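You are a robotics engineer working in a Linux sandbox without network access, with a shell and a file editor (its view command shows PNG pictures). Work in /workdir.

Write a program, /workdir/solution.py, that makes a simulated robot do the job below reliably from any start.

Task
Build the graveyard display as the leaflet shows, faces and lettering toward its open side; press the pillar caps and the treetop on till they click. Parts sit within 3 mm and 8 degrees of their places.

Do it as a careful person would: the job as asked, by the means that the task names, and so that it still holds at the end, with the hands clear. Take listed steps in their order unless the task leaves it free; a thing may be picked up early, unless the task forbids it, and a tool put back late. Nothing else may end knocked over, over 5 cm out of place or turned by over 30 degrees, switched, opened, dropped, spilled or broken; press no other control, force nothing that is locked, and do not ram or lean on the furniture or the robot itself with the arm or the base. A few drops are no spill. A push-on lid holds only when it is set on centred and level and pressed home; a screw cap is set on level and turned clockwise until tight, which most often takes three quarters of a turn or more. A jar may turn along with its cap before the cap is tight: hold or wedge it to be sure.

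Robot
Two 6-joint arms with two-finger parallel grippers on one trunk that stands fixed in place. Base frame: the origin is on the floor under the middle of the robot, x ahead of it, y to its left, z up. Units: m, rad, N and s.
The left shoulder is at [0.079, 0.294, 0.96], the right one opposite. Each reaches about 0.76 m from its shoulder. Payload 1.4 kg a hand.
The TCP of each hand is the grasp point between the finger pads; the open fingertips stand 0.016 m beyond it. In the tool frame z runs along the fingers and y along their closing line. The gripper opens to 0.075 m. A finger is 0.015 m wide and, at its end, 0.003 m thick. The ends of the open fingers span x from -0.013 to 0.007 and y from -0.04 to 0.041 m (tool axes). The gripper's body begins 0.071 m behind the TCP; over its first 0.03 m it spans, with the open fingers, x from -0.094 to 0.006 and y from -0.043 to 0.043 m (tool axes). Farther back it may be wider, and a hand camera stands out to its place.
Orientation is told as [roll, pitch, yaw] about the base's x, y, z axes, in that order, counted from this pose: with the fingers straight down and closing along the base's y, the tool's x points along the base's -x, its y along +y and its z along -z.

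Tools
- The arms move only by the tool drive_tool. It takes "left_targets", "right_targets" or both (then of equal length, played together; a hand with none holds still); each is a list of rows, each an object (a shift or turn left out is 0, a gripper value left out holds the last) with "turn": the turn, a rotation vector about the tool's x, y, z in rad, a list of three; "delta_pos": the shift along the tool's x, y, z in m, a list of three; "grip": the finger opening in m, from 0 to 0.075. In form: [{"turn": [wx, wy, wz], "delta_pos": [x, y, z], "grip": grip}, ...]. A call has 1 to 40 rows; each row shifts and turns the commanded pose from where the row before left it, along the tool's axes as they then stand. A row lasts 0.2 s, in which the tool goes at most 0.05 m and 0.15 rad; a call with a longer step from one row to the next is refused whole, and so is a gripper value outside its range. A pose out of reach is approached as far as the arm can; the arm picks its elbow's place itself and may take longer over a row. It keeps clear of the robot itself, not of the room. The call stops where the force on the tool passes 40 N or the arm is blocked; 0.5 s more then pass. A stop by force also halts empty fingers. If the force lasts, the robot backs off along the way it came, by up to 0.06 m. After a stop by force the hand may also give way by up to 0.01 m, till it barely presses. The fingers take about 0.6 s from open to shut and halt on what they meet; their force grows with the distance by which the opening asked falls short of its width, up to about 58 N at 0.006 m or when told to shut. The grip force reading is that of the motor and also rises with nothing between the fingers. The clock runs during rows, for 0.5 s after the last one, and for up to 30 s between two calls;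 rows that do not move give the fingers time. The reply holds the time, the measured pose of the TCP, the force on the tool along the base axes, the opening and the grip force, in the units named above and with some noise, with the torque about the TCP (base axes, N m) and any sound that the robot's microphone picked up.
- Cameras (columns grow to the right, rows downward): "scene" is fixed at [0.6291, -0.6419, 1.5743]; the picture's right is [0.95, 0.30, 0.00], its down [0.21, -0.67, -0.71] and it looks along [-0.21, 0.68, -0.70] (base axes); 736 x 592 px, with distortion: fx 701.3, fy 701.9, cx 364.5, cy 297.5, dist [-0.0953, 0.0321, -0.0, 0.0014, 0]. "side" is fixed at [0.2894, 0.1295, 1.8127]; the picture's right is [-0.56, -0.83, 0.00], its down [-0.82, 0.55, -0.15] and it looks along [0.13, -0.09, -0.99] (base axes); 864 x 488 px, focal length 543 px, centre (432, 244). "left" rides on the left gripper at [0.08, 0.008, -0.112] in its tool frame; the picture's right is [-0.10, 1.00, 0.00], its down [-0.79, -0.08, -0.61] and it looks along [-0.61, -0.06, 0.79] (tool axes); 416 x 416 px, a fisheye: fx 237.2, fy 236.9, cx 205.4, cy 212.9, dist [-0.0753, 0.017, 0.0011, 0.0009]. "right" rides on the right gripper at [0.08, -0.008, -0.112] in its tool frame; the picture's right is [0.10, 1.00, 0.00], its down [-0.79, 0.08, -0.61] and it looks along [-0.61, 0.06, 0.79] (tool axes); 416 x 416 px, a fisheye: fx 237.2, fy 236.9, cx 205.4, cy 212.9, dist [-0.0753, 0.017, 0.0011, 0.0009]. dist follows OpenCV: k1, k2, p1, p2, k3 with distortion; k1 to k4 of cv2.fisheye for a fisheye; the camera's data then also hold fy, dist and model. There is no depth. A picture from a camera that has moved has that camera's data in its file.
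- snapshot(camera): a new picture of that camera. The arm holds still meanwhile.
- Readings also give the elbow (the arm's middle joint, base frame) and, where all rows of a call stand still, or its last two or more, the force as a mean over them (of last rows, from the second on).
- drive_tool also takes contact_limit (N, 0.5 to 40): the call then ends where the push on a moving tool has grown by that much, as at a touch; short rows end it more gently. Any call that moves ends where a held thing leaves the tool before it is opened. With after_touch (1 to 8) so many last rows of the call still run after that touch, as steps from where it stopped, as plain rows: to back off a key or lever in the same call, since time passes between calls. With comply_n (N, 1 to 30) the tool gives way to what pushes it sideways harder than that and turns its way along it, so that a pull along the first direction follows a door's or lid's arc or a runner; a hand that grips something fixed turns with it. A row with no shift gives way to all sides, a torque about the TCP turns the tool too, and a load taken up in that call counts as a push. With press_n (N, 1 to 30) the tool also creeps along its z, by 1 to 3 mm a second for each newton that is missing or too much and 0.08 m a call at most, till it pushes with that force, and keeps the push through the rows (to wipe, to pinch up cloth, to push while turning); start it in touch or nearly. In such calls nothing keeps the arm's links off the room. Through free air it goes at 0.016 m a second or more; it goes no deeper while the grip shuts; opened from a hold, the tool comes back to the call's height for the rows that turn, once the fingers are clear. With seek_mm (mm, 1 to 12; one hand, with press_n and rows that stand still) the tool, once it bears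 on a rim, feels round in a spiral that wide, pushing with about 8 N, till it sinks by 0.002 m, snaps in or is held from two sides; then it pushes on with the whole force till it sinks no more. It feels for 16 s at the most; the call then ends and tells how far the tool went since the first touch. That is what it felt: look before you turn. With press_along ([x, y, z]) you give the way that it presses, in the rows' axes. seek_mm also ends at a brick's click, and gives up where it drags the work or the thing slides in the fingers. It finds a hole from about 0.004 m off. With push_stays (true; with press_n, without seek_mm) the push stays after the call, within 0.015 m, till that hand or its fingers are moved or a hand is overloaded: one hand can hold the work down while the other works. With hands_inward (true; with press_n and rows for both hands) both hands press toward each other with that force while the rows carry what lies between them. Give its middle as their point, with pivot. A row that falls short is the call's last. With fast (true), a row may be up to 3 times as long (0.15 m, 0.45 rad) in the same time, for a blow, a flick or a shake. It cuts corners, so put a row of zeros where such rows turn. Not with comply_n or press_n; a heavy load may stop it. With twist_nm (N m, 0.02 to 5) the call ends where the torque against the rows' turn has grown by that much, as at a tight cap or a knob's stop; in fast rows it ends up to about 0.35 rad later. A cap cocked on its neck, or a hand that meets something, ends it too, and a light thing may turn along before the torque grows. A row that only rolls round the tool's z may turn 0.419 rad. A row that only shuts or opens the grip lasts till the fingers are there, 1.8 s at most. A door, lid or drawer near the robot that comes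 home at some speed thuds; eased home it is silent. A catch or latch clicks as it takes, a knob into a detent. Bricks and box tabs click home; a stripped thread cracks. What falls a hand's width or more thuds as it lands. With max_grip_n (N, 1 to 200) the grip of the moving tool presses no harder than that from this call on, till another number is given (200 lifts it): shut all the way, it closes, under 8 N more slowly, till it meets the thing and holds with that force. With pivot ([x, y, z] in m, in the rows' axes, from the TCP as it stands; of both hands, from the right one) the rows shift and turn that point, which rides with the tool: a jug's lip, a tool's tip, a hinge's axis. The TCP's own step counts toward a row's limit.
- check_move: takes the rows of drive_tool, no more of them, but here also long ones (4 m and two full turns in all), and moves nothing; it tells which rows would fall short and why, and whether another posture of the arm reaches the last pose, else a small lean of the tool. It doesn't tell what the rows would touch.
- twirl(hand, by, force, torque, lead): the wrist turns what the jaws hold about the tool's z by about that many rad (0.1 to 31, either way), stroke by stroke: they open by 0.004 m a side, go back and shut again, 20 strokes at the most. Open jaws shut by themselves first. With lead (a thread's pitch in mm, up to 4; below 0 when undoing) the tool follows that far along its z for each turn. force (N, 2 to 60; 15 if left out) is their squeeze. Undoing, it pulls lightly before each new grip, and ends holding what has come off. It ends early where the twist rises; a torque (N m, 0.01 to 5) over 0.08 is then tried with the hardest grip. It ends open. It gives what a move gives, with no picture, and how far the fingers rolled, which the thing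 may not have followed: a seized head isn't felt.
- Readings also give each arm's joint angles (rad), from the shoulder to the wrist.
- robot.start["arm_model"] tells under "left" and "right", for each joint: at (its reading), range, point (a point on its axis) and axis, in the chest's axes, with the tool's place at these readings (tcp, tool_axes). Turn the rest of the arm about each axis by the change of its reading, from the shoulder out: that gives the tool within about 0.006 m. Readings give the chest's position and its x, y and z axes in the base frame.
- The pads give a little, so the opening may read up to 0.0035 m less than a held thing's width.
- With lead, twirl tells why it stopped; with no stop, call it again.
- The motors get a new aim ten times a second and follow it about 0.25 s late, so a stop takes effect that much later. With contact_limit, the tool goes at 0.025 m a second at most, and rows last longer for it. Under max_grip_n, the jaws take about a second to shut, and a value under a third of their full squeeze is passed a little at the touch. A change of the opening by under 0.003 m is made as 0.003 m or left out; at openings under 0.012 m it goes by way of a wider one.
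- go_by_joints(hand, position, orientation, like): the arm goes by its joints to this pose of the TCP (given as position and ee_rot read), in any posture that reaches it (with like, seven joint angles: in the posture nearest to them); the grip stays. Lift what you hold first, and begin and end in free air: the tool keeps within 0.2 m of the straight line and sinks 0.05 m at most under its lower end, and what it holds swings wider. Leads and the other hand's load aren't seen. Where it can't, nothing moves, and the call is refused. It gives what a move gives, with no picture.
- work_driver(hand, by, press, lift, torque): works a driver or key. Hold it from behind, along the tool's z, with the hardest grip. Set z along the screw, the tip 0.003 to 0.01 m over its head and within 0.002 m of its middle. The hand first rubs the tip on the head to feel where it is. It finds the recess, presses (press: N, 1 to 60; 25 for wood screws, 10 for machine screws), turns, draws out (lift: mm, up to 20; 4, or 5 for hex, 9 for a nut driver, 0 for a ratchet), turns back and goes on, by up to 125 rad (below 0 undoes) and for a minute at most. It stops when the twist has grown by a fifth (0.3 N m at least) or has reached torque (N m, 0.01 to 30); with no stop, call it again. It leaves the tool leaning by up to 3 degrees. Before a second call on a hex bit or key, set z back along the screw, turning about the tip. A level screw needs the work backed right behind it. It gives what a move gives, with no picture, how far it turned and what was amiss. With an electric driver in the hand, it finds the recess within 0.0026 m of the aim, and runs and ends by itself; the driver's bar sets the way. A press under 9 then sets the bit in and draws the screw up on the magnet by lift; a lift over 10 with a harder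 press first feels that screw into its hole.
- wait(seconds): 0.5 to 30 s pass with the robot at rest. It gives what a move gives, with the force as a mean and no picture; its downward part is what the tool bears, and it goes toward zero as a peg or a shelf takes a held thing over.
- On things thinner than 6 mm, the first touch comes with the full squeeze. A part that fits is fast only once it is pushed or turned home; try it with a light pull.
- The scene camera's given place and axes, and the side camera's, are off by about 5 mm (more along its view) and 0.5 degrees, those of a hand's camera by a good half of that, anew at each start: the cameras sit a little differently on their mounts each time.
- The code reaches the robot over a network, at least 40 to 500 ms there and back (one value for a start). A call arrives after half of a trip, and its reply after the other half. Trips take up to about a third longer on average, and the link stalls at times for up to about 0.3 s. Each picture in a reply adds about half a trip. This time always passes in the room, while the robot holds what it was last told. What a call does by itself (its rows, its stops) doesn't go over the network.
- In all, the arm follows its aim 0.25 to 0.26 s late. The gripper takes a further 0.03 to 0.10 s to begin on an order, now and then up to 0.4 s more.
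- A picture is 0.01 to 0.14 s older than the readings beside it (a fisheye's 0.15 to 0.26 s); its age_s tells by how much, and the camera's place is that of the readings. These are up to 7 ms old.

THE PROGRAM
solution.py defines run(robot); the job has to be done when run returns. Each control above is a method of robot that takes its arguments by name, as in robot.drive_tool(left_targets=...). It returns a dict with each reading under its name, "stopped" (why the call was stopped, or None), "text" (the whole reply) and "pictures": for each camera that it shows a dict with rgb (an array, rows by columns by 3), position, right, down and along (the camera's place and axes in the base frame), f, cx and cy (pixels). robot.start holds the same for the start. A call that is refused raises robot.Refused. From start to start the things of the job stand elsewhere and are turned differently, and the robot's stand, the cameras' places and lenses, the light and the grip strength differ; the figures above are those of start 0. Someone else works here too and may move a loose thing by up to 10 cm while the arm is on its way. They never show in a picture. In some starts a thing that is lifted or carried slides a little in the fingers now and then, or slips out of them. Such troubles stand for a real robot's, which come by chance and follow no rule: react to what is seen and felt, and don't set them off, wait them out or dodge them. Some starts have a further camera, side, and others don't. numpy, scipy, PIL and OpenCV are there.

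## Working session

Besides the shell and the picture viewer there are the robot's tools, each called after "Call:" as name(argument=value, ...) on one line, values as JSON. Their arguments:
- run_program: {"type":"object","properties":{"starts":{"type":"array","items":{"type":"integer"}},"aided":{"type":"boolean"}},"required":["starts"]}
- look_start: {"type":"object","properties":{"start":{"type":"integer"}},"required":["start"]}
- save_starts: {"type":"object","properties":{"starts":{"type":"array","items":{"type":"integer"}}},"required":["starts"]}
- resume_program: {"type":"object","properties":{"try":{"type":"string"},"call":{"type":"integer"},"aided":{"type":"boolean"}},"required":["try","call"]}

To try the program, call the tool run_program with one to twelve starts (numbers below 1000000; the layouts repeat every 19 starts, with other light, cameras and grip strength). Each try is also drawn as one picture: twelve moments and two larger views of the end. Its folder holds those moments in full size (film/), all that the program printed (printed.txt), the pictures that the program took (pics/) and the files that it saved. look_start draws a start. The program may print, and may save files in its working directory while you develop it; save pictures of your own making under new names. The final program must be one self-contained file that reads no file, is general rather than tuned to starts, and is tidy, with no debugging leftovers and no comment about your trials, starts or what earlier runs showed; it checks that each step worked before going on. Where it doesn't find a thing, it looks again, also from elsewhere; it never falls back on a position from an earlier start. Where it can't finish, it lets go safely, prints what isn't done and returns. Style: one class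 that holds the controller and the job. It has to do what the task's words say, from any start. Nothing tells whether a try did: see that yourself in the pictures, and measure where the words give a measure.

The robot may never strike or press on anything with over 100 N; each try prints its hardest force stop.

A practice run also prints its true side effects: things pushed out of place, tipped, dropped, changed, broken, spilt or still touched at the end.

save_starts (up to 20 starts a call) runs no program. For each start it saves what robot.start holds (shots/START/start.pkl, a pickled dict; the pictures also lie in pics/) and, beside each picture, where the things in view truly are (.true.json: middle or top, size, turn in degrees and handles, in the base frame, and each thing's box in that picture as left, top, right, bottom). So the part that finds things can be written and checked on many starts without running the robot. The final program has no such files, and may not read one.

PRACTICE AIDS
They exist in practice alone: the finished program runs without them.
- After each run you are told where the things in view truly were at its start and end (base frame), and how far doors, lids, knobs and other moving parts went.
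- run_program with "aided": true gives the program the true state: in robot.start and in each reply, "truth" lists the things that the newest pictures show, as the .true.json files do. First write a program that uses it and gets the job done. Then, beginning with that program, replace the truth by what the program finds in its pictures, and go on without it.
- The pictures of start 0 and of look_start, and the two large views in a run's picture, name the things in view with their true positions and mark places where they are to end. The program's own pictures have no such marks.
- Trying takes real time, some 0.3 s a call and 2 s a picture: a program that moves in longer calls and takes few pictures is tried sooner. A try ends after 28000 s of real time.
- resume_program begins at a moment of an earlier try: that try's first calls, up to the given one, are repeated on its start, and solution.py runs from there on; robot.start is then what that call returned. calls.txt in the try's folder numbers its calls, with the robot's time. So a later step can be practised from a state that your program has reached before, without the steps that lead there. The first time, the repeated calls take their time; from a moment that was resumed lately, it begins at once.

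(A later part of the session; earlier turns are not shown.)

```bash
cd /workdir && cat src/e_core.py
```

```text
# ---------------------------------------------------------------- the controller and the job

class Builder:
    """Builds the graveyard display. One filter estimates the arms' flaws and the places of all things."""

    def __init__(self, robot):
        self.robot = robot
        self.covariance = np.zeros((0, 0))
        self.frames = []
        self.seated = {}
        self.reserved = []
        self.mirages = []
        self.clicks = self.drags = 0
        self.busy = None
        self.surveyed = False
        self.audited = set()
        self.chance = np.random.default_rng(0)
        self.arms = [self.add_arm("left", 1), self.add_arm("right", -1)]
        self.things = [self.add_thing(KINDS[name]) for name in ("rack", "stand", "leaflet", "plinth")]
        self.rack, self.stand, self.leaflet, self.plinth = self.things
        self.parts = [self.add_thing(seat.kind) for seat in SEATS]
        self.things += self.parts
        self.read(robot.start)

    # ------------------------------------------------------------ estimation

    def add_state(self, covariance):
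        first = len(self.covariance)
        self.covariance = block_diag(self.covariance, covariance)
        return slice(first, len(self.covariance))

    def add_frame(self, parent, place, spreads):
        frame = Record(slot=self.add_state(np.diag(np.square(spreads))), parent=parent, place=place)
        self.frames.append(frame)
        return frame

    def add_arm(self, name, side):
        start = self.robot.start
        angles = np.array(start[name + "_joint angles"])[JOINT_READINGS]
        arm = Record(slot=self.add_state(np.diag(FLAW_SPREADS ** 2)), name=name, side=side, flaws=FLAW_MEANS.copy(),
                     angles=angles, command=angles, doubt=DRIFT * 30, way=np.zeros(6), bias=np.zeros(3), held=None,
                     lens=make_lens(start["pictures"][name]), table=None, parked=False, pinch=None, grasp=None)
        arm.root = self.add_frame(None, nudged(arm_root(side), np.array([0, 0, 0, 0, -0.011, 0])),
                                  [1 * MM, 1 * MM, 3 * MM, 0.007, 0.007, 0.001])
        arm.camera = self.add_frame(arm, CAMERA_MOUNTS[side], [3.5 * MM, 3.5 * MM, 4.5 * MM, 0.005, 0.005, 0.005])
        return arm

    def add_thing(self, kind):
        thing = self.add_frame(None, np.eye(4), np.zeros(6))
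        thing.kind, thing.shape, thing.lost, thing.faced, thing.fast = kind, kind.shape, True, False, False
        thing.failures, thing.searches, thing.signs = 0, 0, np.zeros(len(FACE_SPINS))
        return thing

    def locate(self, frame):
        """The pose of a frame (of an arm: its tool) in the room, and how it depends on the filter's state."""
        if frame is None:
            return np.eye(4), np.zeros((6, len(self.covariance)))
        if hasattr(frame, "angles"):
            table = flaw_table(frame.side, frame.angles, frame.way)
            joints = arm_frames(frame.side, frame.angles + table @ frame.flaws)
            parent, local, own = frame.root, joints[6], arm_jacobian(frame.side, joints) @ table
        else:
            parent, local, own = frame.parent, frame.place, np.eye(6)
        base, jacobian = self.locate(parent)
        place = base @ local
        jacobian = lever(place[:3, 3] - base[:3, 3]) @ jacobian
        jacobian[:, frame.slot] = both(base[:3, :3]) @ own
        return place, jacobian

    def where(self, frame):
        return self.locate(frame)[0]

    def relate(self, origin, frame):
        """Like locate, but as seen from another frame."""
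        base, base_jacobian = self.locate(origin)
        place, jacobian = self.locate(frame)
        return (inverse(base) @ place,
                both(base[:3, :3].T) @ (jacobian - lever(place[:3, 3] - base[:3, 3]) @ base_jacobian))

    def attach(self, thing, parent):
        thing.place, jacobian = self.relate(parent, thing)
        thing.parent = parent
        self.covariance[thing.slot] = jacobian @ self.covariance
        self.covariance[:, thing.slot] = self.covariance @ jacobian.T

    def loosen(self, thing, spreads, about=None):
        """Allow that a thing has moved by so much (mm and degrees), turning about a point in its parent's frame."""
        back = lever(np.zeros(3) if about is None else thing.place[:3, 3] - about)
        self.covariance[thing.slot, thing.slot] += back @ np.diag(np.square(np.multiply(spreads, UNITS))) @ back.T

    def reset(self, thing, parent, place, spreads, about=None):
        thing.parent, thing.place, thing.lost = parent, place, False
        self.covariance[thing.slot] = self.covariance[:, thing.slot] = 0
        self.loosen(thing, spreads, about)

    def fuse(self, sightings):
        """Take in sightings: each gives evidence on the pose of a frame as seen from its origin."""
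        information = block_diag(*[s.information for s in sightings])
        total = np.zeros(len(self.covariance))
        for _ in range(3):
            relations = [self.relate(s.origin, s.frame) for s in sightings]
            jacobian = np.vstack([r[1] for r in relations])
            pull = np.concatenate([s.pull + s.information @ difference(s.place, r[0])
                                   for s, r in zip(sightings, relations)])
            shared = self.covariance @ jacobian.T
            gain = shared @ np.linalg.inv(np.eye(len(pull)) + information @ jacobian @ shared)
            step = gain @ (pull + information @ jacobian @ total) - total
            total += step
            for arm in self.arms:
                arm.flaws += step[arm.slot]
            for frame in self.frames:
                frame.place = nudged(frame.place, step[frame.slot])
            if np.abs(step).max() < 0.003:
                break
        self.covariance -= gain @ information @ shared.T
        self.covariance = (self.covariance + self.covariance.T) / 2

    # ------------------------------------------------------------ readings and motion

    def read(self, reply):
        self.clicks += "snap" in reply.get("text", "")
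        for arm in self.arms:
            name = arm.name + "_"
            angles = np.array(reply[name + "joint angles"])[JOINT_READINGS]
            arm.position = np.array(reply[name + "position"]) - arm_root(arm.side)[:3, 3]
            frames = arm_frames(arm.side, angles)
            slope = arm_jacobian(arm.side, frames)[:3]
            angles = angles + slope.T @ np.linalg.solve(slope @ slope.T + 0.01 * np.eye(3),
                                                        arm.position - arm.bias - frames[6, :3, 3])
            change = angles - arm.angles
            if np.abs(change).max() > 0.003 or norm(slope @ change) > 0.4 * MM:
                arm.way = np.clip(arm.way + change / JOINT_PLAY * (np.abs(change) > 0.001), -1, 1)
                arm.angles = angles
                self.wander(arm, np.exp(-norm(change) / 0.6))
            arm.gap = reply[name + "finger_gap"]
            arm.squeeze = reply[name + "grip_force"]
            arm.force = np.array(reply.get(name + "mean force") or reply[name + "ft_force"])

    def wander(self, arm, kept):
        own = slice(arm.slot.start, arm.slot.start + 6)
        arm.flaws[:6] *= kept
        self.covariance[own] *= kept
        self.covariance[:, own] *= kept
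        self.covariance[own, own] += np.diag((1 - kept * kept) * FLAW_SPREADS[:6] ** 2)

    def readings_for(self, arm, tool):
        """The joint readings at which the tool truly has this pose, coming from where it is."""
        q = solve_arm(arm.side, inverse(arm.root.place) @ tool)[0]
        way = np.clip(arm.way + (q - self.posture(arm)) / 0.002, -1, 1)
        return q - flaw_table(arm.side, q - arm.flaws[6:12], way) @ arm.flaws

    def send(self, arm, commands, grip=None, **options):
        """Drive through commanded joint angles, one row each."""
        poses = [arm_frames(arm.side, q)[6] for q in [arm.command] + list(commands)]
        steps = [inverse(a) @ b for a, b in zip(poses, poses[1:])]
        rows = [{"delta_pos": step[:3, 3].round(7).tolist(), "turn": turn_vector(step[:3, :3]).round(7).tolist()}
                for step in steps]
        if grip is not None:
            rows[0]["grip"] = float(grip)
        reply = self.robot.drive_tool(**{arm.name + "_targets": rows}, **options)
        arm.command = commands[-1]
        self.read(reply)
        return reply

    def follow(self, arm, path, rest=0, free=True, **options):
        """Move along joint readings, one row each, leading each joint by its friction."""
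        way = np.sign(arm.command - arm.angles)
        commands, before, run = [], arm.angles, np.zeros(6)
        for i, q in enumerate(path):
            ahead = path[min(i + 2, len(path) - 1)] - before
            way = np.where(np.abs(ahead) > 0.002, np.sign(ahead), way)
            run = np.where(way * (q - before) >= 0, run, 0) + q - before
            commands.append(q + way * JOINT_LAG)
            before = q
        arm.doubt = arm.doubt + DRIFT * (1 + 8 * norm(path[-1] - arm.angles))
        commands = self.paced(arm, commands) + commands[-1:] * rest
        for first in range(0, len(commands), 40):
            reply = self.send(arm, commands[first:first + 40], **options)
            self.note("reply", reply)
            if reply["stopped"] or "out of reach" in reply["text"]:
                arm.command, arm.doubt = arm.angles + arm.way * JOINT_LAG * (not reply["stopped"]), 400 * DRIFT
                if arm.held and "left the tool" in reply["text"]:
                    self.attach(arm.held, None)
                    self.lose(arm.held)
                    arm.held = None
                    raise RuntimeError("a part slipped out of the fingers")
                return reply
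        if free and len(path) + rest > 3:
            self.learn_drift(arm, arm.angles - path[-1], (np.where(np.abs(run) > 0.015, 0.3, 1.0) * JOINT_LAG + 0.001) ** 2)
        return reply

    @staticmethod
    def learn_drift(arm, error, noise):
        """From the joints' error after a free move, correct what the robot is taken to hold as its command."""
        slope = arm_jacobian(arm.side, arm_frames(arm.side, arm.angles))
        spread = arm.doubt + slope @ np.diag(noise) @ slope.T
        surprise = slope @ error @ np.linalg.solve(spread, slope @ error)
        gain = arm.doubt @ np.linalg.inv(spread) * min(1.0, 25 / (surprise + 1e-9))
        arm.command = arm.command + np.linalg.solve(slope.T @ slope + 1e-5 * np.eye(6), slope.T @ gain @ slope @ error)
        arm.doubt = arm.doubt - gain @ arm.doubt

    @staticmethod
    def paced(arm, commands):
        """The commands, with others put in where a step is too long for a row."""
        out = [arm.command]
        for q in commands:
            start = out[-1]
            for count in range(1, 99):
                between = np.linspace(start, q, count + 1)
                poses = [arm_frames(arm.side, b)[6] for b in between]
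                steps = np.array([difference(a, b) for a, b in zip(poses, poses[1:])])
                if np.linalg.norm(steps[:, :3], axis=1).max() < 0.045 and np.linalg.norm(steps[:, 3:], axis=1).max() < 0.14:
                    break
            out += list(between[1:])
        return out[1:]

    def glide(self, arm, tool, rows=4, rest=0, **options):
        """Move the tool to a pose in a straight line, easing in."""
        start = self.where(arm)
        step = difference(tool, start)
        shares = np.sin(np.linspace(0, np.pi / 2, rows + 1)[1:])
        return self.follow(arm, [self.readings_for(arm, nudged(start, k * step)) for k in shares], rest, **options)

    def land(self, arm, tool, point, lift, rest=1):
        """Come down on a pose from a little off it, turning about a point on the way.

        Every joint then moves enough for its friction to act alike each time."""
        goal = solve_arm(arm.side, inverse(arm.root.place) @ tool)[0]
        axes = joint_axes(arm.side, arm.root.place @ arm_frames(arm.side, goal))[3:]
        starts = np.array([shifted(turned_about(tool, point, 1.8 * DEG * np.dot(signs, axes)), lift)
                           for signs in product((-1, 1), repeat=3)])
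        postures, strain = self.strain(arm, starts)
        moving = np.minimum(np.abs(postures - goal) / JOINT_LAG, 3).min(1)
        if self.where(arm)[2, 3] < tool[2, 3]:
            self.glide(arm, shifted(self.where(arm), 0.7 * lift), 2, free=False)
        self.glide(arm, starts[np.argmax(moving - 0.2 * np.minimum(strain, 50))], 3, free=False)
        self.glide(arm, tool, 8, rest, free=False)

    def press(self, arm, angles, force, point):
        """Command what makes the joints' springs push with this force at a point of the tool."""
        frames = arm.root.place @ arm_frames(arm.side, self.posture(arm))
        torques = (lever(point - frames[6, :3, 3]) @ arm_jacobian(arm.side, frames))[:3].T @ force
        goal = angles + torques / JOINT_STIFFNESS
        reply = self.send(arm, self.paced(arm, np.linspace(arm.command, goal, 4)[1:]) + [goal] * 2)
        if reply["stopped"]:
            arm.command, arm.doubt = arm.angles, 400 * DRIFT
        return reply

    def set_grip(self, arm, gap, **options):
        return self.send(arm, [arm.command], grip=gap, **options)

    # ------------------------------------------------------------ seeing

    def snapshot(self, arm):
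        picture = self.robot.snapshot(camera=arm.name)["pictures"][arm.name]
        tool = inverse(arm_root(arm.side)) @ given_pose(picture) @ inverse(CAMERA_MOUNTS[arm.side])
        arm.angles, arm.bias = solve_arm(arm.side, tool)[0], arm.position - tool[:3, 3]
        view = self.blank_view(arm, self.where(arm.camera), arm.gap + 1.2 * MM * bool(arm.held))
        view.image = picture["rgb"].astype(np.float32)
        if arm.table is None:
            arm.table = table_tone(view.image, view.usable)
        view.table, view.traits = arm.table, traits_of(view.image, arm.table)
        view.bare = likeness(view.traits, 0).astype(np.float32)
        return view

    @staticmethod
    def blank_view(arm, camera, gap):
        lens, tool = arm.lens, inverse(arm.camera.place)
        palm = draw(lens, [Record(shape=PALM, place=tool)], (0, 0, lens.width, lens.height), False)[1][0]
        return Record(arm=arm, lens=lens, pose=camera, hand=Record(shape=hand_shape(arm.side, gap), place=tool, prior=None),
                      usable=lens.usable & (cv2.dilate((palm > 0).astype(np.uint8), np.ones((15, 15))) == 0))

    def scene(self, view, without=()):
        """The hand and all known bodies, in the camera's frame."""
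        bodies = [(thing.shape, self.where(thing)) for thing in self.things if not thing.lost and thing not in without]
        bodies += [(BEAM, np.eye(4))] + ([(OPEN_TABLE, np.eye(4))] if self.rack.lost else [(BENCH, self.where(self.rack))])
        return [view.hand] + [Record(shape=shape, place=inverse(view.pose) @ place) for shape, place in bodies]

    def study_hand(self, view):
        """Find how the camera sits on the hand from the fingers in its picture."""
        arm, place = view.arm, view.hand.place
        hand = Record(shape=view.hand.shape, place=place, prior=(place, np.diag(np.array([0.004] * 3 + [0.005] * 3) ** -2)),
                      roughness=lambda _: np.diag(np.array([0.5 * MM] * 3 + [0.003] * 3) ** 2))
        match(view, [hand], (40, 150, 390, 370), [5, 5, 4, 3, 2, 2, 1, 1, 0, 0, 0])
        self.fuse([sighting(arm.camera, arm, **vars(hand.evidence))])
        view.hand.place = inverse(arm.camera.place)

    def fit(self, view, thing):
        """Fit one thing's model to a view, starting from what the filter expects."""
        arm, lens = view.arm, view.lens
        expected, jacobian = self.relate(arm.camera, thing)
        spread = jacobian @ self.covariance @ jacobian.T + np.diag(np.array([0.3 * MM] * 3 + [0.003] * 3) ** 2)
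        values, vectors = np.linalg.eigh(spread)
        steps, place = (vectors * np.sqrt(values)).T, expected
        doubt = max(np.abs(to_pixels(lens, apply(nudged(place, step), thing.shape.frame))
                           - to_pixels(lens, apply(place, thing.shape.frame))).mean() for step in steps)
        if doubt > 3.5:
            steps = steps @ (both(view.pose[:3, :3]) @ lever(place[:3, :3] @ thing.shape.middle)).T
            place = inverse(view.pose) @ climb([view], thing.kind.dots, (view.pose @ place)[None], steps, self.chance, 90)[0]
            doubt = 2 + 0.05 * doubt
        box = pixel_box(lens, apply(place, thing.shape.frame), 8 + 4 * doubt)
        if box is None:
            return None
        own, scenery = list(thing.shape.solids), []
        for other in self.things:
            if other.parent is thing and not other.lost:
                own += moved(other.shape.solids, other.place)
            elif other is not thing and not other.lost:
                seen = inverse(view.pose) @ self.where(other)
                if pixel_box(lens, apply(seen, other.shape.frame), 0, box):
                    scenery += moved(other.shape.solids, seen)
        body = Record(shape=model(moved(own, np.eye(4))), place=place, prior=(expected, np.linalg.inv(2 * spread)),
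                      roughness=lambda place: model_spread(thing, place))
        bodies = [body, view.hand] + ([Record(shape=model(scenery), place=np.eye(4), prior=None)] if scenery else [])
        copy = match(view, bodies, box, [level for level in (6, 4, 4, 3, 2, 2, 1.5) if level < 2.5 * doubt] + [1, 0.5, 0, 0])
        mine = (copy.spread.get(1, 0) > 0.3) & view.usable[box[1]:box[3], box[0]:box[2]]
        if mine.sum() < 30:
            return None
        found = sighting(arm.camera, thing, **vars(body.evidence))
        gain, covered, _ = support([view], thing.kind.dots, (view.pose @ body.place)[None])[:, 0]
        step = difference(body.place, expected)
        found.copy, found.backing = copy, gain / (covered + 1)
        found.misfit = float(np.mean(np.log1p(copy.misfit[mine] / 6)))
        found.surprise = float(np.sqrt(step @ np.linalg.solve(spread, step)))
        return found

    def track(self, view, thing, slack, about=None):
        """Update a thing's pose from a view, allowing for a move by the slack if need be. Tells whether it is there."""
        view.pose = self.where(view.arm.camera)
        expect(view, self.scene(view, self.parts + [thing]))
        found = self.fit(view, thing)
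        if found and (found.misfit > 0.8 or found.surprise > 4.5 or found.backing < -0.1):
            self.loosen(thing, slack, about)
            found = self.fit(view, thing)
        self.note("track", view, thing, found)
        if found and found.misfit < 0.9 and found.backing > -0.1:
            self.fuse([found])
            view.pose = self.where(view.arm.camera)
            return True
        return False

    def in_sight(self, view, thing):
        """How many pixels of a thing the view should show, as last expected."""
        return 0 if thing.lost else support([view], thing.kind.dots, self.where(thing)[None])[1, 0]

    def notice_gaps(self, view):
        """Count parts as lost if the view shows the bare ground in their places."""
        expect(view, self.scene(view, self.parts))
        for thing in self.parts:
            if not thing.lost and not thing.fast and thing.parent not in self.arms:
                gain, covered, _ = support([view], thing.kind.dots, self.where(thing)[None])[:, 0]
                if gain < -0.62 * covered - 15:
                    self.note("gap", thing, gain, covered)
                    self.lose(thing)

    def lose(self, thing):
        thing.lost, thing.faced, thing.fast, thing.searches, thing.signs = True, False, False, 0, np.zeros(len(FACE_SPINS))
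        self.unseat(thing)

    def unseat(self, thing):
        self.seated = {name: other for name, other in self.seated.items() if other is not thing}

    def note(self, *what):
        pass
```

```bash
cd /workdir && cat src/h_handle.py
```

```text
    # ------------------------------------------------------------ handling

    def travel(self, arm, tool, gap=None, rest=0):
        """Bring the tool to a pose by a clear route, setting the fingers on the way."""
        goal = solve_arm(arm.side, inverse(arm.root.place) @ tool)[0]
        postures = self.route(arm, goal, arm.gap if gap is None else gap)
        if postures is None:
            raise RuntimeError("no clear route")
        path, before = [], arm.angles
        for posture in postures[1:]:
            q = posture - arm.flaws[6:12]
            q = posture - flaw_table(arm.side, q, np.sign(q - before)) @ arm.flaws
            rows = int(np.max(np.abs(q - before) / [0.05, 0.06, 0.07, 0.1, 0.1, 0.1])) + 2
            path += [before + (q - before) * (0.5 - 0.5 * np.cos(np.pi * k / rows)) for k in range(1, rows + 1)]
            before = q
        arm.parked = False
        self.follow(arm, path, rest, **({} if gap is None else {"grip": gap}))
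        if norm(self.where(arm)[:3, 3] - tool[:3, 3]) > 0.012:
            raise RuntimeError("the arm did not get through")

    def park(self, arm):
        if not arm.parked:
            self.travel(arm, pose((0.28, 0.45 * arm.side, 0.98), hand_turn(0, 15 * DEG)))
            arm.parked = True

    def retreat(self, arm):
        """Draw the hand up out of whatever stands on the table."""
        if not arm.held and self.where(arm)[2, 3] < TABLE + 0.08:
            self.glide(arm, self.where(arm) @ pose(-Z * 0.025), 3)
        rise = TABLE + 0.11 + 0.03 * bool(arm.held) - self.where(arm)[2, 3]
        tools = np.array([shifted(self.where(arm), Z * share * rise) for share in (1, 0.75, 0.5, 0.25)])
        fitting = np.isfinite(self.strain(arm, tools)[1])
        if rise > 0.005 and fitting.any():
            self.glide(arm, tools[fitting.argmax()], 5)

    def check_room(self, arm, tool, gap, without):
        """Make sure that the arm can take this pose as things are known to stand now."""
        postures, strain = self.strain(arm, tool[None])
        if not np.isfinite(strain[0]) or self.room_for(arm, postures, gap, self.obstacles(without))[0] < -0.5 * MM:
            raise RuntimeError("there is no room for the hand")

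    def widest(self, thing, move):
        """The widest useful opening with which the fingers get to a thing."""
        postures = self.strain(move.arm, self.where(thing) @ move.grasp @ np.array([pose(-Z * back) for back in (0, 0.015, 0.03)]))[0]
        obstacles = self.obstacles([thing])
        room = self.room_for(move.arm, postures, move.opening, obstacles).min()
        for extra in (10 * MM, 6 * MM, 3 * MM):
            if self.room_for(move.arm, postures, move.opening + extra, obstacles).min() > min(room - 0.2 * MM, (OPENING + extra) / 2):
                return min(move.opening + extra, WIDE)
        return move.opening

    def approach(self, arm, tool):
        """Bring the tool to a pose along its fingers, trimming its course on the way. Tells whether it got there."""
        trim = np.zeros(3)
        for allowed in (2 * MM, 2 * MM, 3.5 * MM):
            for back in (0.6, 0.3, 0):
                goal = tool @ pose(-Z * back * STAND_OFF)
                self.glide(arm, shifted(goal, -trim), 4, 1, free=False)
                error = (self.where(arm) - goal)[:3, 3]
                trim = np.clip(trim + 0.6 * error * (norm(error) < 7 * MM), -5 * MM, 5 * MM)
                self.note("landed", difference(self.where(arm), goal), arm)
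            if norm(error) < allowed:
                return True
            self.glide(arm, tool @ pose(-Z * STAND_OFF), 4)
            if norm(error) > 7 * MM:
                break
        return False

    def reach(self, thing, move):
        """Bring the fingers to a thing, after a last look at it."""
        arm, gap = move.arm, move.opening and self.widest(thing, move)
        self.park(self.other(arm))
        self.travel(arm, self.where(thing) @ move.grasp @ pose(-Z * STAND_OFF), gap, 3)
        view = self.snapshot(arm)
        if thing is self.plinth or thing.parent is self.plinth:
            self.need_plinth(view)
        if thing is not self.plinth:
            self.loosen(thing, (0.5, 0.5, 0, 0, 0, 1))
            self.find_again(view, thing, (6, 6, 2, 3, 3, 10))
        self.notice_gaps(view)
        tool = self.where(thing) @ move.grasp
        self.check_room(arm, tool, gap, [thing, None if gap else self.seated.get("trunk")])
        if not self.approach(arm, tool):
            self.shake(thing)
            raise RuntimeError(f"the fingers do not get to the {thing.kind.name}")

    def shake(self, thing):
        """Allow that the fingers have pushed a thing aside or askew."""
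        self.loosen(thing, (3, 3, 0, 0, 0, 3) if thing is self.plinth else (3, 3, 0.5, 5, 5, 6))

    def pinch(self, thing, move):
        arm = move.arm
        self.reach(thing, move)
        self.set_grip(arm, 0, max_grip_n=5 if move.leaning else 200)
        self.note("grip", arm, move)
        if not -4.5 * MM < arm.gap - move.width < (12 if move.leaning else 4) * MM:
            self.release(arm, move.opening)
            self.shake(thing)
            raise RuntimeError(f"the fingers did not get the {thing.kind.name}")

    def take(self, thing, move):
        """Pinch a thing as the move says and lift it. A slanting pinch stays light until the thing is out of its slot."""
        arm = move.arm
        self.pinch(thing, move)
        across = self.where(thing)[:3, 1]
        lift = move.lift * (Z - 0.6 * move.leaning * across * (across @ self.where(arm)[:3, 2]))
        self.unseat(thing)
        self.attach(thing, arm)
        held = thing.place @ move.held
        middle = apply(held, move.spot)
        thing.place = shifted(turned_about(thing.place, middle, least_turn(held[:3, 1], Y)), -Y * middle[1])
        settled = thing.slot.start + np.array([1, 3, 5])
        self.covariance[settled] = self.covariance[:, settled] = 0
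        arm.held, arm.pinch, arm.grasp = thing, middle * [1, 0, 1], move.choice
        self.loosen(thing, (1.5, 0.25, 2.5, 0.7, 4, 0.7) if move.leaning else (0.3, 0.25, 0.3, 0.7, 1, 0.7), arm.pinch)
        self.glide(arm, shifted(self.where(arm), lift), 8 if move.leaning else 5, 3)
        if move.leaning:
            self.note("leaned", arm.gap * 1e3, self.where(thing)[2, 3] * 1e3)
            self.send(arm, [arm.command] * 3, grip=0, max_grip_n=200)
        self.track_held(self.snapshot(arm))

    def release(self, arm, gap):
        """Let go and draw the hand back along its fingers."""
        if arm.held:
            self.attach(arm.held, None)
            arm.held = None
        if gap:
            self.set_grip(arm, gap)
        self.glide(arm, self.where(arm) @ pose(-Z * STAND_OFF), 4, 3)

    def track_held(self, view):
        """Find how the held thing lies in the fingers now."""
        arm, thing = view.arm, view.arm.held
        self.loosen(thing, (0.15, 0.03, 0.15, 0.1, 0.3, 0.1), arm.pinch)
        if arm.gap < 1.2 * MM:
            self.attach(thing, None)
            self.lose(thing)
            arm.held = None
            raise RuntimeError(f"the {thing.kind.name} is not in the fingers")
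        for slack in ((1, 0.1, 3, 0.5, 4, 0.5), (4, 0.5, 5, 3, 20, 3)):
            if self.track(view, thing, slack, arm.pinch):
                return
        raise RuntimeError(f"the {thing.kind.name} is not held as it should be")

    def put_down(self, thing, move):
        """Set the held thing on the table."""
        arm = move.arm
        goal = move.tool @ inverse(move.held)
        self.travel(arm, shifted(goal, Z * 0.03) @ inverse(thing.place), rest=3)
        view = self.snapshot(arm)
        self.loosen(thing, (0.15, 0.03, 0.15, 0.1, 0.3, 0.1), arm.pinch)
        self.track(view, thing, (1, 0.1, 3, 0.5, 4, 0.5), arm.pinch)
        self.glide(arm, shifted(goal, -Z * 0.5 * MM) @ inverse(thing.place), 6, 1, free=False)
        self.release(arm, move.width + OPENING)
        if lean_of(thing.place) < (thing.kind.rights + 8) * DEG:
            middle = apply(thing.place, thing.shape.middle)
            upright = turn(least_turn(thing.place[:3, 2], Z)) @ thing.place[:3, :3]
            self.reset(thing, None, resting(thing.shape, upright, *middle[:2]), (2, 2, 0.1, 0.1, 0.1, 3))
        else:
            self.loosen(thing, (1.5, 1.5, 1, 3, 3, 4))
        self.find_again(self.snapshot(arm), thing, (6, 6, 1, 5, 5, 10))

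    def seat_pose(self, seat):
        """Where a seat truly is, given how the parts that carry it stand."""
        place = self.where(getattr(self, seat.base)) @ seat.place
        tops = [apply(self.where(self.seated[name]), (0, 0, 0.06)) for name in seat.on if name in self.seated]
        if tops and len(tops) == len(seat.on):
            place[:2, 3] = np.mean(tops, 0)[:2]
        if len(tops) == 2:
            place[:3, :3] = rot_z(np.arctan2(*(tops[1] - tops[0])[1::-1]))
        return place

    def need_plinth(self, view):
        """Track the plinth in a view that must show it. If it has been moved, all plans are void."""
        before = self.where(self.plinth)
        if not self.watch_plinth(view) and self.plinth.lost or norm(self.where(self.plinth)[:3, 3] - before[:3, 3]) > 0.012:
            raise RuntimeError("the plinth is not where it was")

    def sight_seat(self, arm, seat):
        view = self.snapshot(arm)
        self.track_held(view)
        if seat.base == "plinth":
            self.need_plinth(view)
        else:
            self.track(view, getattr(self, seat.base), np.zeros(6))
        for name in seat.on:
            self.loosen(self.seated[name], (0.1, 0.1, 0, 0.15, 0.15, 0.3))
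            self.find_again(view, self.seated[name], (0.3, 0.3, 0.3, 2, 2, 2))

    def likely_gap(self, thing, seat, misses):
        """The shift from the seat that is most likely to fit, given the tool poses that did not."""
        base = getattr(self, seat.base)
        slope = both(self.where(base)[:3, :3]) @ self.relate(base, thing)[1]
        spread = (slope @ self.covariance @ slope.T)[:2, :2]
        grid = np.stack(np.meshgrid(*[np.arange(-24, 25) * 0.25 * MM] * 2), -1)
        belief = 0
        for share, wider in ((0.7, spread + np.eye(2) * (0.35 * MM) ** 2), (0.3, 6 * spread + np.eye(2) * (0.8 * MM) ** 2)):
            belief += share / np.sqrt(np.linalg.det(wider)) * np.exp(-0.5 * np.sum(grid @ np.linalg.inv(wider) * grid, -1))
        middle = self.seat_pose(seat)[:2, 3]
        for miss in misses:
            tried = (self.where(base) @ miss @ thing.place)[:2, 3] - middle
            belief *= 1 - 0.6 * np.exp(-0.5 * np.sum((grid - tried) ** 2, -1) / (0.55 * MM) ** 2)
        return np.r_[grid.reshape(-1, 2)[blurred(belief, 2.5).argmax()], 0]

    def insert(self, thing, seat, move):
        """Lower the held thing into its seat. Where it meets the rim, lift it and try again."""
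        arm, base = move.arm, getattr(self, seat.base)
        spin = pose(rotation=self.seat_pose(seat)[:3, :3].T @ (move.tool @ inverse(move.held))[:3, :3])

        def tool(height, aside=np.zeros(3)):
            return shifted(self.seat_pose(seat) @ spin, aside + Z * height) @ inverse(thing.place)

        def offset():
            return self.where(thing)[:3, 3] - self.seat_pose(seat)[:3, 3]

        def lower(height, rows):
            self.glide(arm, shifted(aim, Z * (height - offset()[2] + (self.where(arm) - aim)[2, 3])), rows, 1, free=False)

        rim = seat.depth
        self.travel(arm, tool(rim + HOVER), rest=3)
        self.sight_seat(arm, seat)
        self.check_room(arm, tool(0), move.width, [thing])
        trim, gain, misses = np.zeros(3), 0.8, []
        for attempt in range(18):
            looking = attempt % 6 == 0
            height = rim + (7 if looking else 0.5) * MM
            aside = self.likely_gap(thing, seat, misses)
            aim = tool(height, aside - trim)
            self.land(arm, aim, self.seat_pose(seat)[:3, 3] + Z * height, Z * 12 * MM, 3 if looking else 1)
            error = (offset() - aside - Z * height) * [1, 1, looking]
            self.note("hover", offset(), aside, seat, arm)
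            trim, gain = trim + gain * error, max(0.3, gain / (1 + gain))
            if looking:
                self.sight_seat(arm, seat)
            elif norm(error) < 1.8 * MM:
                misses.append(self.relate(base, arm)[0])
                lower(max(rim - 7 * MM, -2 * MM), 4)
                misses.append(self.relate(base, arm)[0])
                self.note("try", offset(), aside, seat, arm)
                if seat.kind.name == "cap":
                    thing.fast = offset()[2] < rim - 1.5 * MM and self.click(arm, thing.place[:3, 3], self.where(thing)[:3, 3])
                    if thing.fast:
                        return
                elif offset()[2] < rim - 3 * MM:
                    lower(-4 * MM, 3 + int(offset()[2] / 0.008))
                    self.note("down", offset(), aside, seat, arm)
                    if offset()[2] < 5 * MM or seat.clicks:
                        return
                    lower(rim + 3 * MM, 3)
                elif len(misses) <= 2:
                    touching = self.relate(base, thing)[0]
                    touching[2, 3] += rim - 0.7 * MM - offset()[2]
                    self.fuse([sighting(base, thing, touching, np.diag([0, 0, (0.7 * MM) ** -2, 0, 0, 0]))])
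        self.glide(arm, tool(rim + HOVER), 3)
        raise RuntimeError(f"the {thing.kind.name} does not go in")

    def click(self, arm, tip, over, hardest=34):
        """Press down ever harder with a point of the tool, keeping it over a point. Tells whether something clicked."""
        start = shifted(self.where(arm), (over - apply(self.where(arm), tip)) * [1, 1, 0])
        point, trim, heard = apply(start, tip), np.zeros(3), self.clicks
        for force in range(6, hardest + 1, 4):
            drift = apply(self.where(arm), tip) - point
            trim -= 0.6 * drift * [1, 1, 0]
            reply = self.press(arm, self.readings_for(arm, shifted(start, trim + drift * Z)), -Z * force, point)
            self.note("press", force, (apply(self.where(arm), tip) - point) / MM, arm.force, reply["stopped"], self.clicks - heard)
            if self.clicks > heard or reply["stopped"]:
                break
        self.press(arm, arm.angles, np.zeros(3), point)
        return self.clicks > heard

    def place(self, thing, seat, move):
        """Put the held thing into a seat, let go and see how it stands."""
        arm, base = move.arm, getattr(self, seat.base)
        self.insert(thing, seat, move)
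        self.release(arm, move.width + OPENING)
        loose = seat.clicks and not thing.fast
        place = inverse(self.where(base)) @ pose(self.seat_pose(seat)[:3, 3] + Z * 3 * MM * loose, rot_z(yaw_of(thing.place)))
        self.reset(thing, base, place, (0.7, 0.7, 2, 2, 2, 3) if loose else (0.3, 0.3, 0.3, 1, 1, 2))
        view = self.snapshot(arm)
        self.watch_plinth(view)
        if thing.fast:
            self.track(view, thing, (1, 1, 1, 2, 2, 2))
        else:
            self.find_again(view, thing, (3, 3, 5, 6, 6, 6))
        self.note("placed", thing, seat, self.sits(thing, seat))
        if not self.sits(thing, seat):
            raise RuntimeError(f"the {thing.kind.name} does not sit well")

    def sits(self, thing, seat):
        """Whether a part is in its seat; one that is yet to be pressed on may still stand higher."""
        place, goal = self.where(thing), self.seat_pose(seat)
        step = (place[:3, 3] - goal[:3, 3]) / MM
        spin = 0 if thing.kind.name == "treetop" else wrap(yaw_of(place) - yaw_of(goal), 2 * np.pi / thing.kind.turns)
        if seat.clicks:
            return thing.fast or norm(step[:2]) < 3 and step[2] < 7
        return (thing.faced and norm(step[:2]) < 2.5 and abs(step[2]) < 2 and lean_of(place) < 6 * DEG
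                and (thing.kind.turns == ROUND or abs(spin) < 4.5 * DEG))

    def carry(self, things, goals=None, seat=None):
        """Make the next move toward bringing one of the things to a goal pose, or out of the way."""
        self.busy = things[0]
        move = self.plan(things, goals, seat)
        if not move and self.busy.failures and self.busy.parent not in self.arms:
            move = self.make_room(things, goals, seat)
        if not move:
            raise RuntimeError(f"no way to move the {self.busy.kind.name}")
        thing = self.busy = move.thing
        self.note("plan", thing, seat.name if seat else "aside " + thing.kind.name, move)
        if not move.arm.held:
            self.take(thing, move)
        if move.seat:
            self.place(thing, move.seat, move)
        else:
            self.put_down(thing, move)

    def press_treetop(self, seat):
        """Press the treetop on with the shut fingers in its fork, holding the trunk upright."""
        tree = self.busy = self.seated[seat.name]
        options, obstacles = [], self.obstacles([tree, self.seated["trunk"]])
        for arm in self.arms:
            tools = self.where(tree) @ FORK_PRESSES
            postures, strain = self.strain(arm, np.array([tools, tools @ pose(-Z * STAND_OFF)]))
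            costs = strain.max(0) + np.where(self.room_for(arm, postures[0], 0, obstacles) > 2 * MM, 0, np.inf)
            costs += 0.4 * (np.arange(len(tools)) > 1) + self.chance.exponential(0.3 * tree.failures, len(tools))
            options += [Record(arm=arm, grasp=grasp, opening=0, cost=cost) for grasp, cost in zip(FORK_PRESSES, costs)]
        move = min(options, key=lambda move: move.cost)
        if not np.isfinite(move.cost):
            raise RuntimeError("the treetop is out of reach")
        self.note("fork", move.arm.name, move.cost)
        self.reach(tree, move)
        home = pose((self.where(self.plinth) @ seat.place)[:3, 3], rot_z(yaw_of(self.where(tree))))
        tree.fast |= self.click(move.arm, FINGERTIPS, apply(home, FORK), 10 if tree.fast else 34)
        self.release(move.arm, 0)
        self.reset(tree, self.plinth, inverse(self.where(self.plinth)) @ home, (1.5, 1.5, 0.5 if tree.fast else 2.5, 2, 2, 3))
        view = self.snapshot(move.arm)
        self.watch_plinth(view)
        if not self.track(view, tree, (6, 6, 2, 6, 6, 8)) and not tree.fast:
            self.lose(tree)
        self.note("placed", tree, seat, tree.fast)
        if not self.done(seat):
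            raise RuntimeError("the treetop is not on yet")
```

```bash
cd /workdir && cat src/i_job.py tools/dev.py tmp/main.py
```

```text
    # ------------------------------------------------------------ moving the plinth within reach

    def hardship(self, places):
        """For poses of the plinth: how hard the arms would find it to fill the open seats."""
        roots = np.array([arm.root.place[:2, 3] for arm in self.arms])
        fetching = (np.maximum(np.linalg.norm(roots - self.where(self.rack)[:2, 3], axis=1) - 0.56, 0) / 0.05) ** 2
        total = np.zeros(len(places))
        for seat in SEATS:
            if self.done(seat):
                continue
            if seat.kind.name == "fence":
                strains = [self.strain(arm, (places @ seat.place)[:, None] @ FENCE_HOLDS)[1].min(1) for arm in self.arms]
                total += np.minimum(np.min(strains + (fetching - fetching.min())[:, None], 0), 30)
            else:
                distances = np.linalg.norm((places @ seat.place)[:, None, :2, 3] - roots, axis=-1).min(1)
                total += (np.maximum(distances - (0.5 if seat.clicks else 0.54), 0) / (0.04 if seat.clicks else 0.06)) ** 2
        return total

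    def better_place(self):
        """A shift of the plinth that is worth making and the parts in its way, or None."""
        here, bench = self.where(self.plinth), self.where(self.rack)
        now = self.hardship(here[None])[0]
        if now < (12 if self.drags else 5):
            return None
        grid = np.stack(np.meshgrid(np.arange(-0.03, 0.42, 0.01), np.arange(-0.175, 0.02, 0.01), [0]), -1).reshape(-1, 3)
        shifts = (apply(bench, grid) - here[:3, 3]) * [1, 1, 0]
        places = np.array([shifted(here, shift) for shift in shifts])
        corners = (inverse(bench) @ places) @ np.array([(x * MM, y * MM, 0, 1) for x, y in CORNERS.values()]).T
        costs = self.hardship(places) + 6 * np.linalg.norm(shifts, axis=1) + (np.maximum(-0.225 - corners[:, 1].min(1), 0) / 0.015) ** 4
        shifts, costs = shifts[costs < now], costs[costs < now]
        ways = np.linspace(0, 1, 7)[:, None, None, None] * (shifts @ here[:3, :3])[:, None, :2]
        blockers = []
        for thing in self.things:
            points = thinned(apply(inverse(here) @ self.where(thing), thing.kind.points)[:, :2], 0.012)
            if thing is self.leaflet:
                points = apply(inverse(here) @ self.where(thing), np.linspace((-0.21, 0, 0), (0.21, 0, 0), 30))[:, :2]
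            if thing.lost or thing is self.plinth or thing.parent is self.plinth:
                continue
            room = np.abs(points - ways).max(-1).min(-1) - 0.084
            if thing in self.parts and thing.parent is None:
                blocking = (room.min(0) < np.minimum(0.012, room[0] - 0.002)) | (room[-1] < 0.012)
                blockers.append((thing, blocking))
                costs = costs + 0.7 * blocking
            else:
                costs = costs + np.where(room.min(0) < np.minimum(0.008, room[0] - 0.001), np.inf, 0)
        if not len(costs) or costs.min() > now - 2:
            return None
        best = costs.argmin()
        self.note("drag", shifts[best] * 1e3, now, costs[best], [thing.kind.name for thing, blocking in blockers if blocking[best]])
        return shifts[best], [thing for thing, blocking in blockers if blocking[best]]

    def drag(self, shift):
        """Slide the plinth, holding it by two free pegs or by a part that stands in a square pocket."""
        self.busy, options = self.plinth, []
        riders = [thing for thing in self.things if thing is self.plinth or thing.parent is self.plinth]
        carriers = {name for seat in SEATS if seat.name in self.seated for name in seat.on}
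        for handle in [self.plinth] + [thing for name, thing in self.seated.items() if name not in carriers
                                       and thing.kind.name in ("mound", "headstone", "pillar")]:
            grasps = grasp_table(handle.kind)
            station = self.source_station(handle, grasps)
            station.costs += self.make_station(grasps, shifted(station.place, shift)).costs
            station.checked = np.isinf(station.costs)
            for index, arm in enumerate(self.arms):
                self.check_station(station, grasps, index, np.zeros(len(grasps.costs)), self.obstacles([handle]))
                costs = np.where(station.checked[index], station.costs[index], np.inf)
                for choice in zip(*np.unravel_index(np.argsort(costs, None)[:5], costs.shape)):
                    move = make_move(arm, grasps, *choice)
                    move.thing, move.cost = handle, costs[choice]
                    postures = self.strain(arm, (shifted(station.place, shift) @ move.grasp)[None])[0]
                    if np.isfinite(move.cost) and self.room_for(arm, postures, move.opening, self.obstacles(riders))[0] > 2 * MM:
                        options.append(move)
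        if not options:
            raise RuntimeError("the plinth cannot be brought within reach")
        move = min(options, key=lambda move: move.cost)
        self.note("handle", move.thing.kind.name, move.arm.name, move.cost, move.width * 1e3)
        self.pinch(move.thing, move)
        arm, start = move.arm, self.where(move.arm)
        self.glide(arm, shifted(start, shift), 4 + int(norm(shift) / 0.008), 1, free=False)
        place = self.where(arm) @ inverse(start) @ self.where(self.plinth)
        self.reset(self.plinth, None, pose((*place[:2, 3], TABLE), rot_z(yaw_of(place))), (2, 2, 0, 0, 0, 2))
        self.release(arm, move.opening)
        self.drags += 1
        self.need_plinth(self.snapshot(arm))

    # ------------------------------------------------------------ the job

    def done(self, seat):
        thing = self.seated.get(seat.name)
        if thing and seat.name == "treetop":
            return thing.fast and norm((thing.place[:3, 3] - seat.place[:3, 3])[:2]) < 2.5 * MM
        return bool(thing)

    def take_stock(self):
        """Count the parts as seated that sit in their seats."""
        for seat in SEATS:
            thing = self.occupant(seat)
            if (seat.name not in self.seated and thing and self.sits(thing, seat) and all(name in self.seated for name in seat.on)
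                    and (thing.fast or seat.kind.name != "cap")):
                self.attach(thing, self.plinth)
                self.seated[seat.name] = thing

    def audit(self):
        """Look at the display from several sides and count out the parts that do not sit as they should."""
        seats = [seat for seat in SEATS if seat.name in self.seated]
        middles = np.array([apply(self.where(self.seated[seat.name]), seat.kind.shape.middle) for seat in seats])
        votes = Counter()
        for view in islice(self.views_of(middles + Z * 0.012, np.ones((len(seats), len(SIDES))), self.arms, 0.18), 4):
            for seat in seats:
                thing = self.seated.get(seat.name)
                if thing:
                    expect(view, self.scene(view, self.parts))
                    whole = self.in_sight(view, thing)
                    expect(view, self.scene(view, [thing]))
                    if self.in_sight(view, thing) > max(150, 0.6 * whole):
                        self.loosen(thing, (0.3, 0.3, 0.3, 0.7, 0.7, 2))
                        votes[seat.name] += 1 if self.track(view, thing, (2, 2, 3, 4, 4, 10)) else -1
        carriers = {name for seat in seats for name in seat.on}
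        for seat in seats:
            thing = self.seated.get(seat.name)
            if thing:
                self.note("placed", thing, seat, self.sits(thing, seat), votes[seat.name])
            if thing and not thing.fast and seat.name not in carriers:
                if votes[seat.name] < 0:
                    self.lose(thing)
                elif not self.sits(thing, seat):
                    self.unseat(thing)

    def fill(self, seat):
        """Make the next move toward filling a seat."""
        things = [arm.held for arm in self.arms if arm.held] or [
            thing for thing in self.parts if thing.kind is seat.kind and not thing.lost and thing not in self.seated.values()]
        if not things:
            raise RuntimeError(f"no {seat.kind.name} is to be found")
        if not things[0].faced and things[0].parent not in self.arms:
            self.busy = things[0]
            self.inspect(things[0])
        if things[0].faced:
            spins = FACE_SPINS[::3] if seat.name == "treetop" else FACE_SPINS[:1]
            self.carry(things, self.seat_pose(seat) @ spins, seat)
        else:
            spots = self.free_spots(things[0], self.obstacles(things))
            self.carry(things, [pose((x, y, TABLE), rot_z(yaw * DEG)) for x, y in spots for yaw in (-110, -90, -70)])

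    def step(self):
        """Do the next thing that the job needs. Tells whether there was any."""
        self.busy, self.reserved = None, []
        held = [arm.held for arm in self.arms if arm.held]
        if not self.surveyed:
            self.survey()
            return True
        if self.plinth.lost:
            self.search(self.plinth)
            return True
        self.take_stock()
        seat = next((seat for seat in SEATS if not self.done(seat)), None)
        stage = "whole" if seat is None else "inside" if seat.kind.name == "pillar" else None
        lost = [thing for thing in self.parts if thing.lost and thing.searches < (4 if seat and thing.kind is seat.kind else 2)]
        strays = [thing for thing in self.parts if not thing.lost and thing not in self.seated.values() and not held
                  and np.all(np.abs(apply(self.relate(self.plinth, thing)[0], thing.shape.middle)[:2]) < 0.09)]
        better = seat and self.better_place()
        if better:
            swept = [apply(shifted(self.where(self.plinth), k * better[0]), self.plinth.shape.solids[0].corners) for k in (0, 1)]
            self.reserved = [make_obstacle(model([solid(np.vstack(swept) / MM, "grass")]), np.eye(4), 0.012)]
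        if held and (better or seat is None or held[0].kind is not seat.kind or held[0].failures % 2 == 0):
            self.carry(held)
        elif lost and not held:
            self.search(min(lost, key=lambda thing: thing.searches))
        elif stage and stage not in self.audited and not held:
            self.audit()
            if all(self.done(other) for other in SEATS[:SEATS.index(seat) if seat else None]):
                self.audited.add(stage)
        elif seat is None:
            return False
        elif any(thing.kind is not seat.kind for thing in strays):
            self.carry([thing for thing in strays if thing.kind is not seat.kind][:1])
        elif better and better[1]:
            self.carry(better[1])
        elif better:
            self.drag(better[0])
        elif seat.name in self.seated:
            self.press_treetop(seat)
        else:
            self.fill(seat)
        return True

    def build(self):
        """Work until the display stands, or until too much has gone wrong."""
        troubles = 0
        for _ in range(140):
            self.note("keep", "")
            try:
                if not self.step():
                    break
            except (RuntimeError, self.robot.Refused) as trouble:
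                self.note("trouble", str(trouble))
                troubles += 1
                if self.busy:
                    self.busy.failures += 1
                for arm in self.arms:
                    self.retreat(arm)
                if troubles > 24:
                    break
        self.finish()

    def finish(self):
        """Let go, draw both hands clear and say what is not done."""
        for arm in self.arms:
            if arm.held:
                lowest = apply(self.where(arm.held), arm.held.shape.corners)[:, 2].min()
                self.glide(arm, shifted(self.where(arm), Z * (TABLE - lowest)), 12, free=False, contact_limit=8)
                self.release(arm, arm.gap + OPENING)
            self.retreat(arm)
        for arm in self.arms:
            self.park(arm)
        undone = [seat.name for seat in SEATS if not self.done(seat)]
        print("Not done: " + ", ".join(undone) + "." if undone else "The graveyard display is built.")


# ======================= dev harness
import pickle, os, time, resource
np.set_printoptions(precision=2, suppress=True, linewidth=200)
D6 = np.array([1e3] * 3 + [1 / DEG] * 3)
def extra(r): return [l for l in r['text'].split('\n') if not (l.startswith(('left_', 'right_', 'chest', 't:', 'drive_tool t', 'wait t', 'go_by_joints t', 'stops so far')) or 'joints allow' in l)]
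def show(im, s=4, g=0.7):
    im = (255 * (np.clip(im, 0, 255) / 255.) ** g).astype(np.uint8)[::-1, ::-1, ::-1]
    return cv2.resize(im, None, fx=s, fy=s, interpolation=cv2.INTER_CUBIC if s >= 1 else cv2.INTER_AREA)
def trio(v, c, s=3):
    b = c.box; return np.hstack([show(v.image[b[1]:b[3], b[0]:b[2]], s), show(c.painting, s), show(128 + 3 * c.error * v.usable[b[1]:b[3], b[0]:b[2], None], s, 1)])
class Tap:
    def __init__(s, robot): s.r = robot; s.start = robot.start; s.Refused = robot.Refused; s.n = 0; s.truth = robot.start.get('truth'); s.t = 0; s.pic = None
    def __getattr__(s, name):
        f = getattr(s.r, name)
        def g(**k):
            r = f(**k); s.n += 1; s.t = r.get('t', s.t)
            if r.get('truth'): s.truth = r['truth']
            if name == 'snapshot': s.pic = r['pictures'][k['camera']]
            return r
        return g
NAMES = {'plinth': 'plinth', 'yellow': 'yellow pumpkin', 'orange': 'orange pumpkin', 'mound': 'mound', 'cross': 'cross', 'headstone': 'headstone', 'doll': 'doll', 'ghost': 'ghost', 'trunk': 'trunk', 'pillar': 'pillar', 'fence': 'fence'}
def truths(T):
    T = T['things'] if isinstance(T, dict) else T
    return [([v for k, v in NAMES.items() if k in t['name']][0], pose([*t['centre'][:2], t['centre'][2] - t['size'][2] / 2], rot_z(t['yaw'] * DEG))) for t in T]
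MIDS = {'yellow pumpkin': (0, 0, .012), 'orange pumpkin': (0, 0, .0145), 'doll': (0, -.0025, .0225), 'ghost': (0, 0, .0195)}
def f1(a): return '[' + ' '.join('%.1f' % x for x in np.ravel(a)) + ']'
class Dev(Builder):
    pics = True
    def __init__(s, robot): Builder.__init__(s, Tap(robot))
    def follow(s, arm, path, rest=0, free=True, **o):
        a0, c0 = arm.angles.copy(), arm.command.copy(); s.sent = []
        r = Builder.follow(s, arm, path, rest, free, **o)
        with open('moves.pkl', 'ab') as f: pickle.dump(dict(n=s.robot.n, side=arm.side, a0=a0, c0=c0, path=np.array(path), sent=np.array(s.sent), a1=arm.angles.copy(), c1=arm.command.copy(), rest=rest, free=free, stopped=r['stopped'], force=arm.force, held=bool(arm.held)), f)
        s.sent = []
        return r
    def send(s, arm, commands, grip=None, **o): s.sent = getattr(s, 'sent', []) + list(commands); return Builder.send(s, arm, commands, grip, **o)
    def put(s, k, T, sp): t = [t for t in s.all(k) if t.lost][0]; s.reset(t, None, T, sp); t.faced = True; return t
    def from_truth(s):
        for k, T in truths(s.robot.truth):
            T[2, 3] = TABLE + (.004 if k in ('fence', 'cross', 'trunk') else 0)
            if k == 'doll': T = T @ pose((0, .0025, 0))
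            s.put(k, T, [2, 2, .1, .06, .06, 1] if k != 'plinth' else [1, 1, .01, .01, .01, .6])
        f = s.all('fence'); P = np.mean([t.place for t in f], 0); P = pose([*P[:2, 3], TABLE], f[0].place[:3, :3] @ rot_z(np.pi * (f[0].place[1, 0] > 0))); s.put('rack', P, [2, 2, .1, .06, .06, 1])
        s.put('stand', P @ pose((.3885, .003, 0)), [2, 2, .1, .06, .06, 1]); s.put('leaflet', P @ pose((.19, .105, 0)), [1] * 6)
    def all(s, k): return [t for t in s.things if t.kind.name == k]
    def say(s, *a): print(s.robot.n, *a)
    def bearing(s, arm, p): d = np.asarray(p)[:2] - arm_root(arm.side)[:2, 3]; return np.arctan2(d[1], d[0])

    def note(s, what, *a):
        if what == 'track':
            v, t, f = a
            s.say(' ', t.kind.name, f'q{f.misfit:.2f} s{f.surprise:.1f} b{f.backing:.2f}' if f else 'none', s.err(t), *(['held', f1(t.place[:3, 3] * 1e3)] if t is v.arm.held else []))
            if f and s.pics: b = f.copy.box; cv2.imwrite(f'{s.robot.n:03d}_{t.kind.name.split()[0]}.png', trio(v, f.copy, min(3, 300 / max(b[2] - b[0], b[3] - b[1]))))
        elif what == 'reply':
            e = extra(a[0])
            if e or a[0]['stopped']: s.say('  !', a[0]['stopped'], e)
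        elif what == 'gap': s.say('GAP', a[0].kind.name, f1(s.where(a[0])[:3, 3] * 1e3), f'{a[1]:.0f}/{a[2]:.0f}')
        elif what == 'landed': s.say('  landed', f1(a[0] * D6), f1(a[1].force))
        elif what == 'grip': s.say(f'  grip {a[0].gap*1e3:.1f} of {a[1].width*1e3:.1f}, {a[0].squeeze} N')
        elif what in ('try', 'down', 'hover'): s.say(' ', what, f1(a[0] * 1e3 - [0, 0, a[2].depth * 1e3 * (what != 'down')]), 'aside', f1(a[1][:2] * 1e3), 'F', a[3].force[2])
        elif what == 'placed':
            d = difference(s.relate(s.plinth, a[0])[0], a[1].place) * D6; d[5] = wrap(d[5], 360 / a[0].kind.turns); s.say('PLACED', a[1].name, f1(d), *a[2:])
        elif what == 'found': s.say('FOUND', a[0].kind.name, f1(s.where(a[0])[:3, 3] * 1e3), 'up', f1(s.where(a[0])[2, :3]), 'yaw %.0f' % (yaw_of(s.where(a[0])) / DEG), f1(a[1]), s.err(a[0]))
        elif what == 'plan':
            t, name, m = a
            s.say(f'PLAN t{s.robot.t:.0f} cpu{time.process_time():.0f}', name + ('' if t.kind.name in name else ':' + t.kind.name), f1(s.where(t)[:2, 3] * 1e3), *([m.arm.name, f'cost {m.cost:.1f} to {m.seat.name if m.seat else f1(m.goal[:2,3]*1e3)} tilts {180-lean_of(s.where(t) @ m.grasp)/DEG:.0f} {180-lean_of(m.tool)/DEG:.0f} w{m.width*1e3:.0f} z{apply(m.held,m.spot)[2]*1e3:.0f} lean {m.leaning}'] if m else ['NONE']))
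        elif what == 'keep': s.keep(a[0])
        else: s.say(what.upper() if what in ('trouble', 'drag', 'faced', 'audit') else '  ' + what, *[f1(x) if isinstance(x, np.ndarray) else '%.2f' % x if isinstance(x, float) else x for x in a])
    def err(s, t):
        T = s.robot.truth; T = T['things'] if isinstance(T, dict) else T or []
        C = [np.array(x['centre']) for x in T if t.kind.name.split()[0] in x['name']]; P = [np.array(x['centre']) for x in T if 'plinth' in x['name']]
        if P: s.true_plinth = P[0]
        if not C or not hasattr(s, 'true_plinth') or t is s.plinth: return ''
        c = apply(s.where(t), MIDS.get(t.kind.name, t.shape.middle)) - apply(s.where(s.plinth), [0, 0, .0135]) + s.true_plinth + [0, 0, .0005]
        return 'err' + f1((c - min(C, key=lambda x: norm(x - c))) * 1e3)
    def keep(s, tag):
        shared = {id(s.robot): ('robot', 0), **{id(k): ('kind', n) for n, k in KINDS.items()}, **{id(k.shape): ('shape', n) for n, k in KINDS.items()}, **{id(a.lens): ('lens', a.name) for a in s.arms}}
        with open(f'state_{s.robot.n:04d}.pkl', 'wb') as f:
            P = pickle.Pickler(f); P.persistent_id = lambda o: shared.get(id(o)); P.dump((s.robot.n, s.__dict__))
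def restored(cls, robot, path):
    s = cls.__new__(cls); U = pickle.Unpickler(open(path, 'rb')); run = os.path.dirname(path); tap = Tap(robot); L = {}
    def load(k):
        if k[0] == 'lens':
            if k[1] not in L: L[k[1]] = make_lens(pickle.load(open(run + '/lenses.pkl', 'rb'))[k[1]])
            return L[k[1]]
        return tap if k[0] == 'robot' else KINDS[k[1]] if k[0] == 'kind' else KINDS[k[1]].shape
    U.persistent_load = load; tap.n, d = U.load(); s.__dict__.update(d)
    if robot.start.get('t'): __import__('shutil').copy(run + '/lenses.pkl', 'lenses.pkl')
    return s
def begin(robot):
    pickle.dump({c: robot.start['pictures'][c] for c in ('left', 'right')}, open('lenses.pkl', 'wb')); return Dev(robot)
def run(robot):
    import traceback
    s=begin(robot); s.pics=False
    try: s.build()
    except Exception: print(traceback.format_exc(-3))
    s.say('END t',s.robot.t,'cpu %.0f'%time.process_time(),'mem',resource.getrusage(0).ru_maxrss//1000)
    print('\n'*3000)
```

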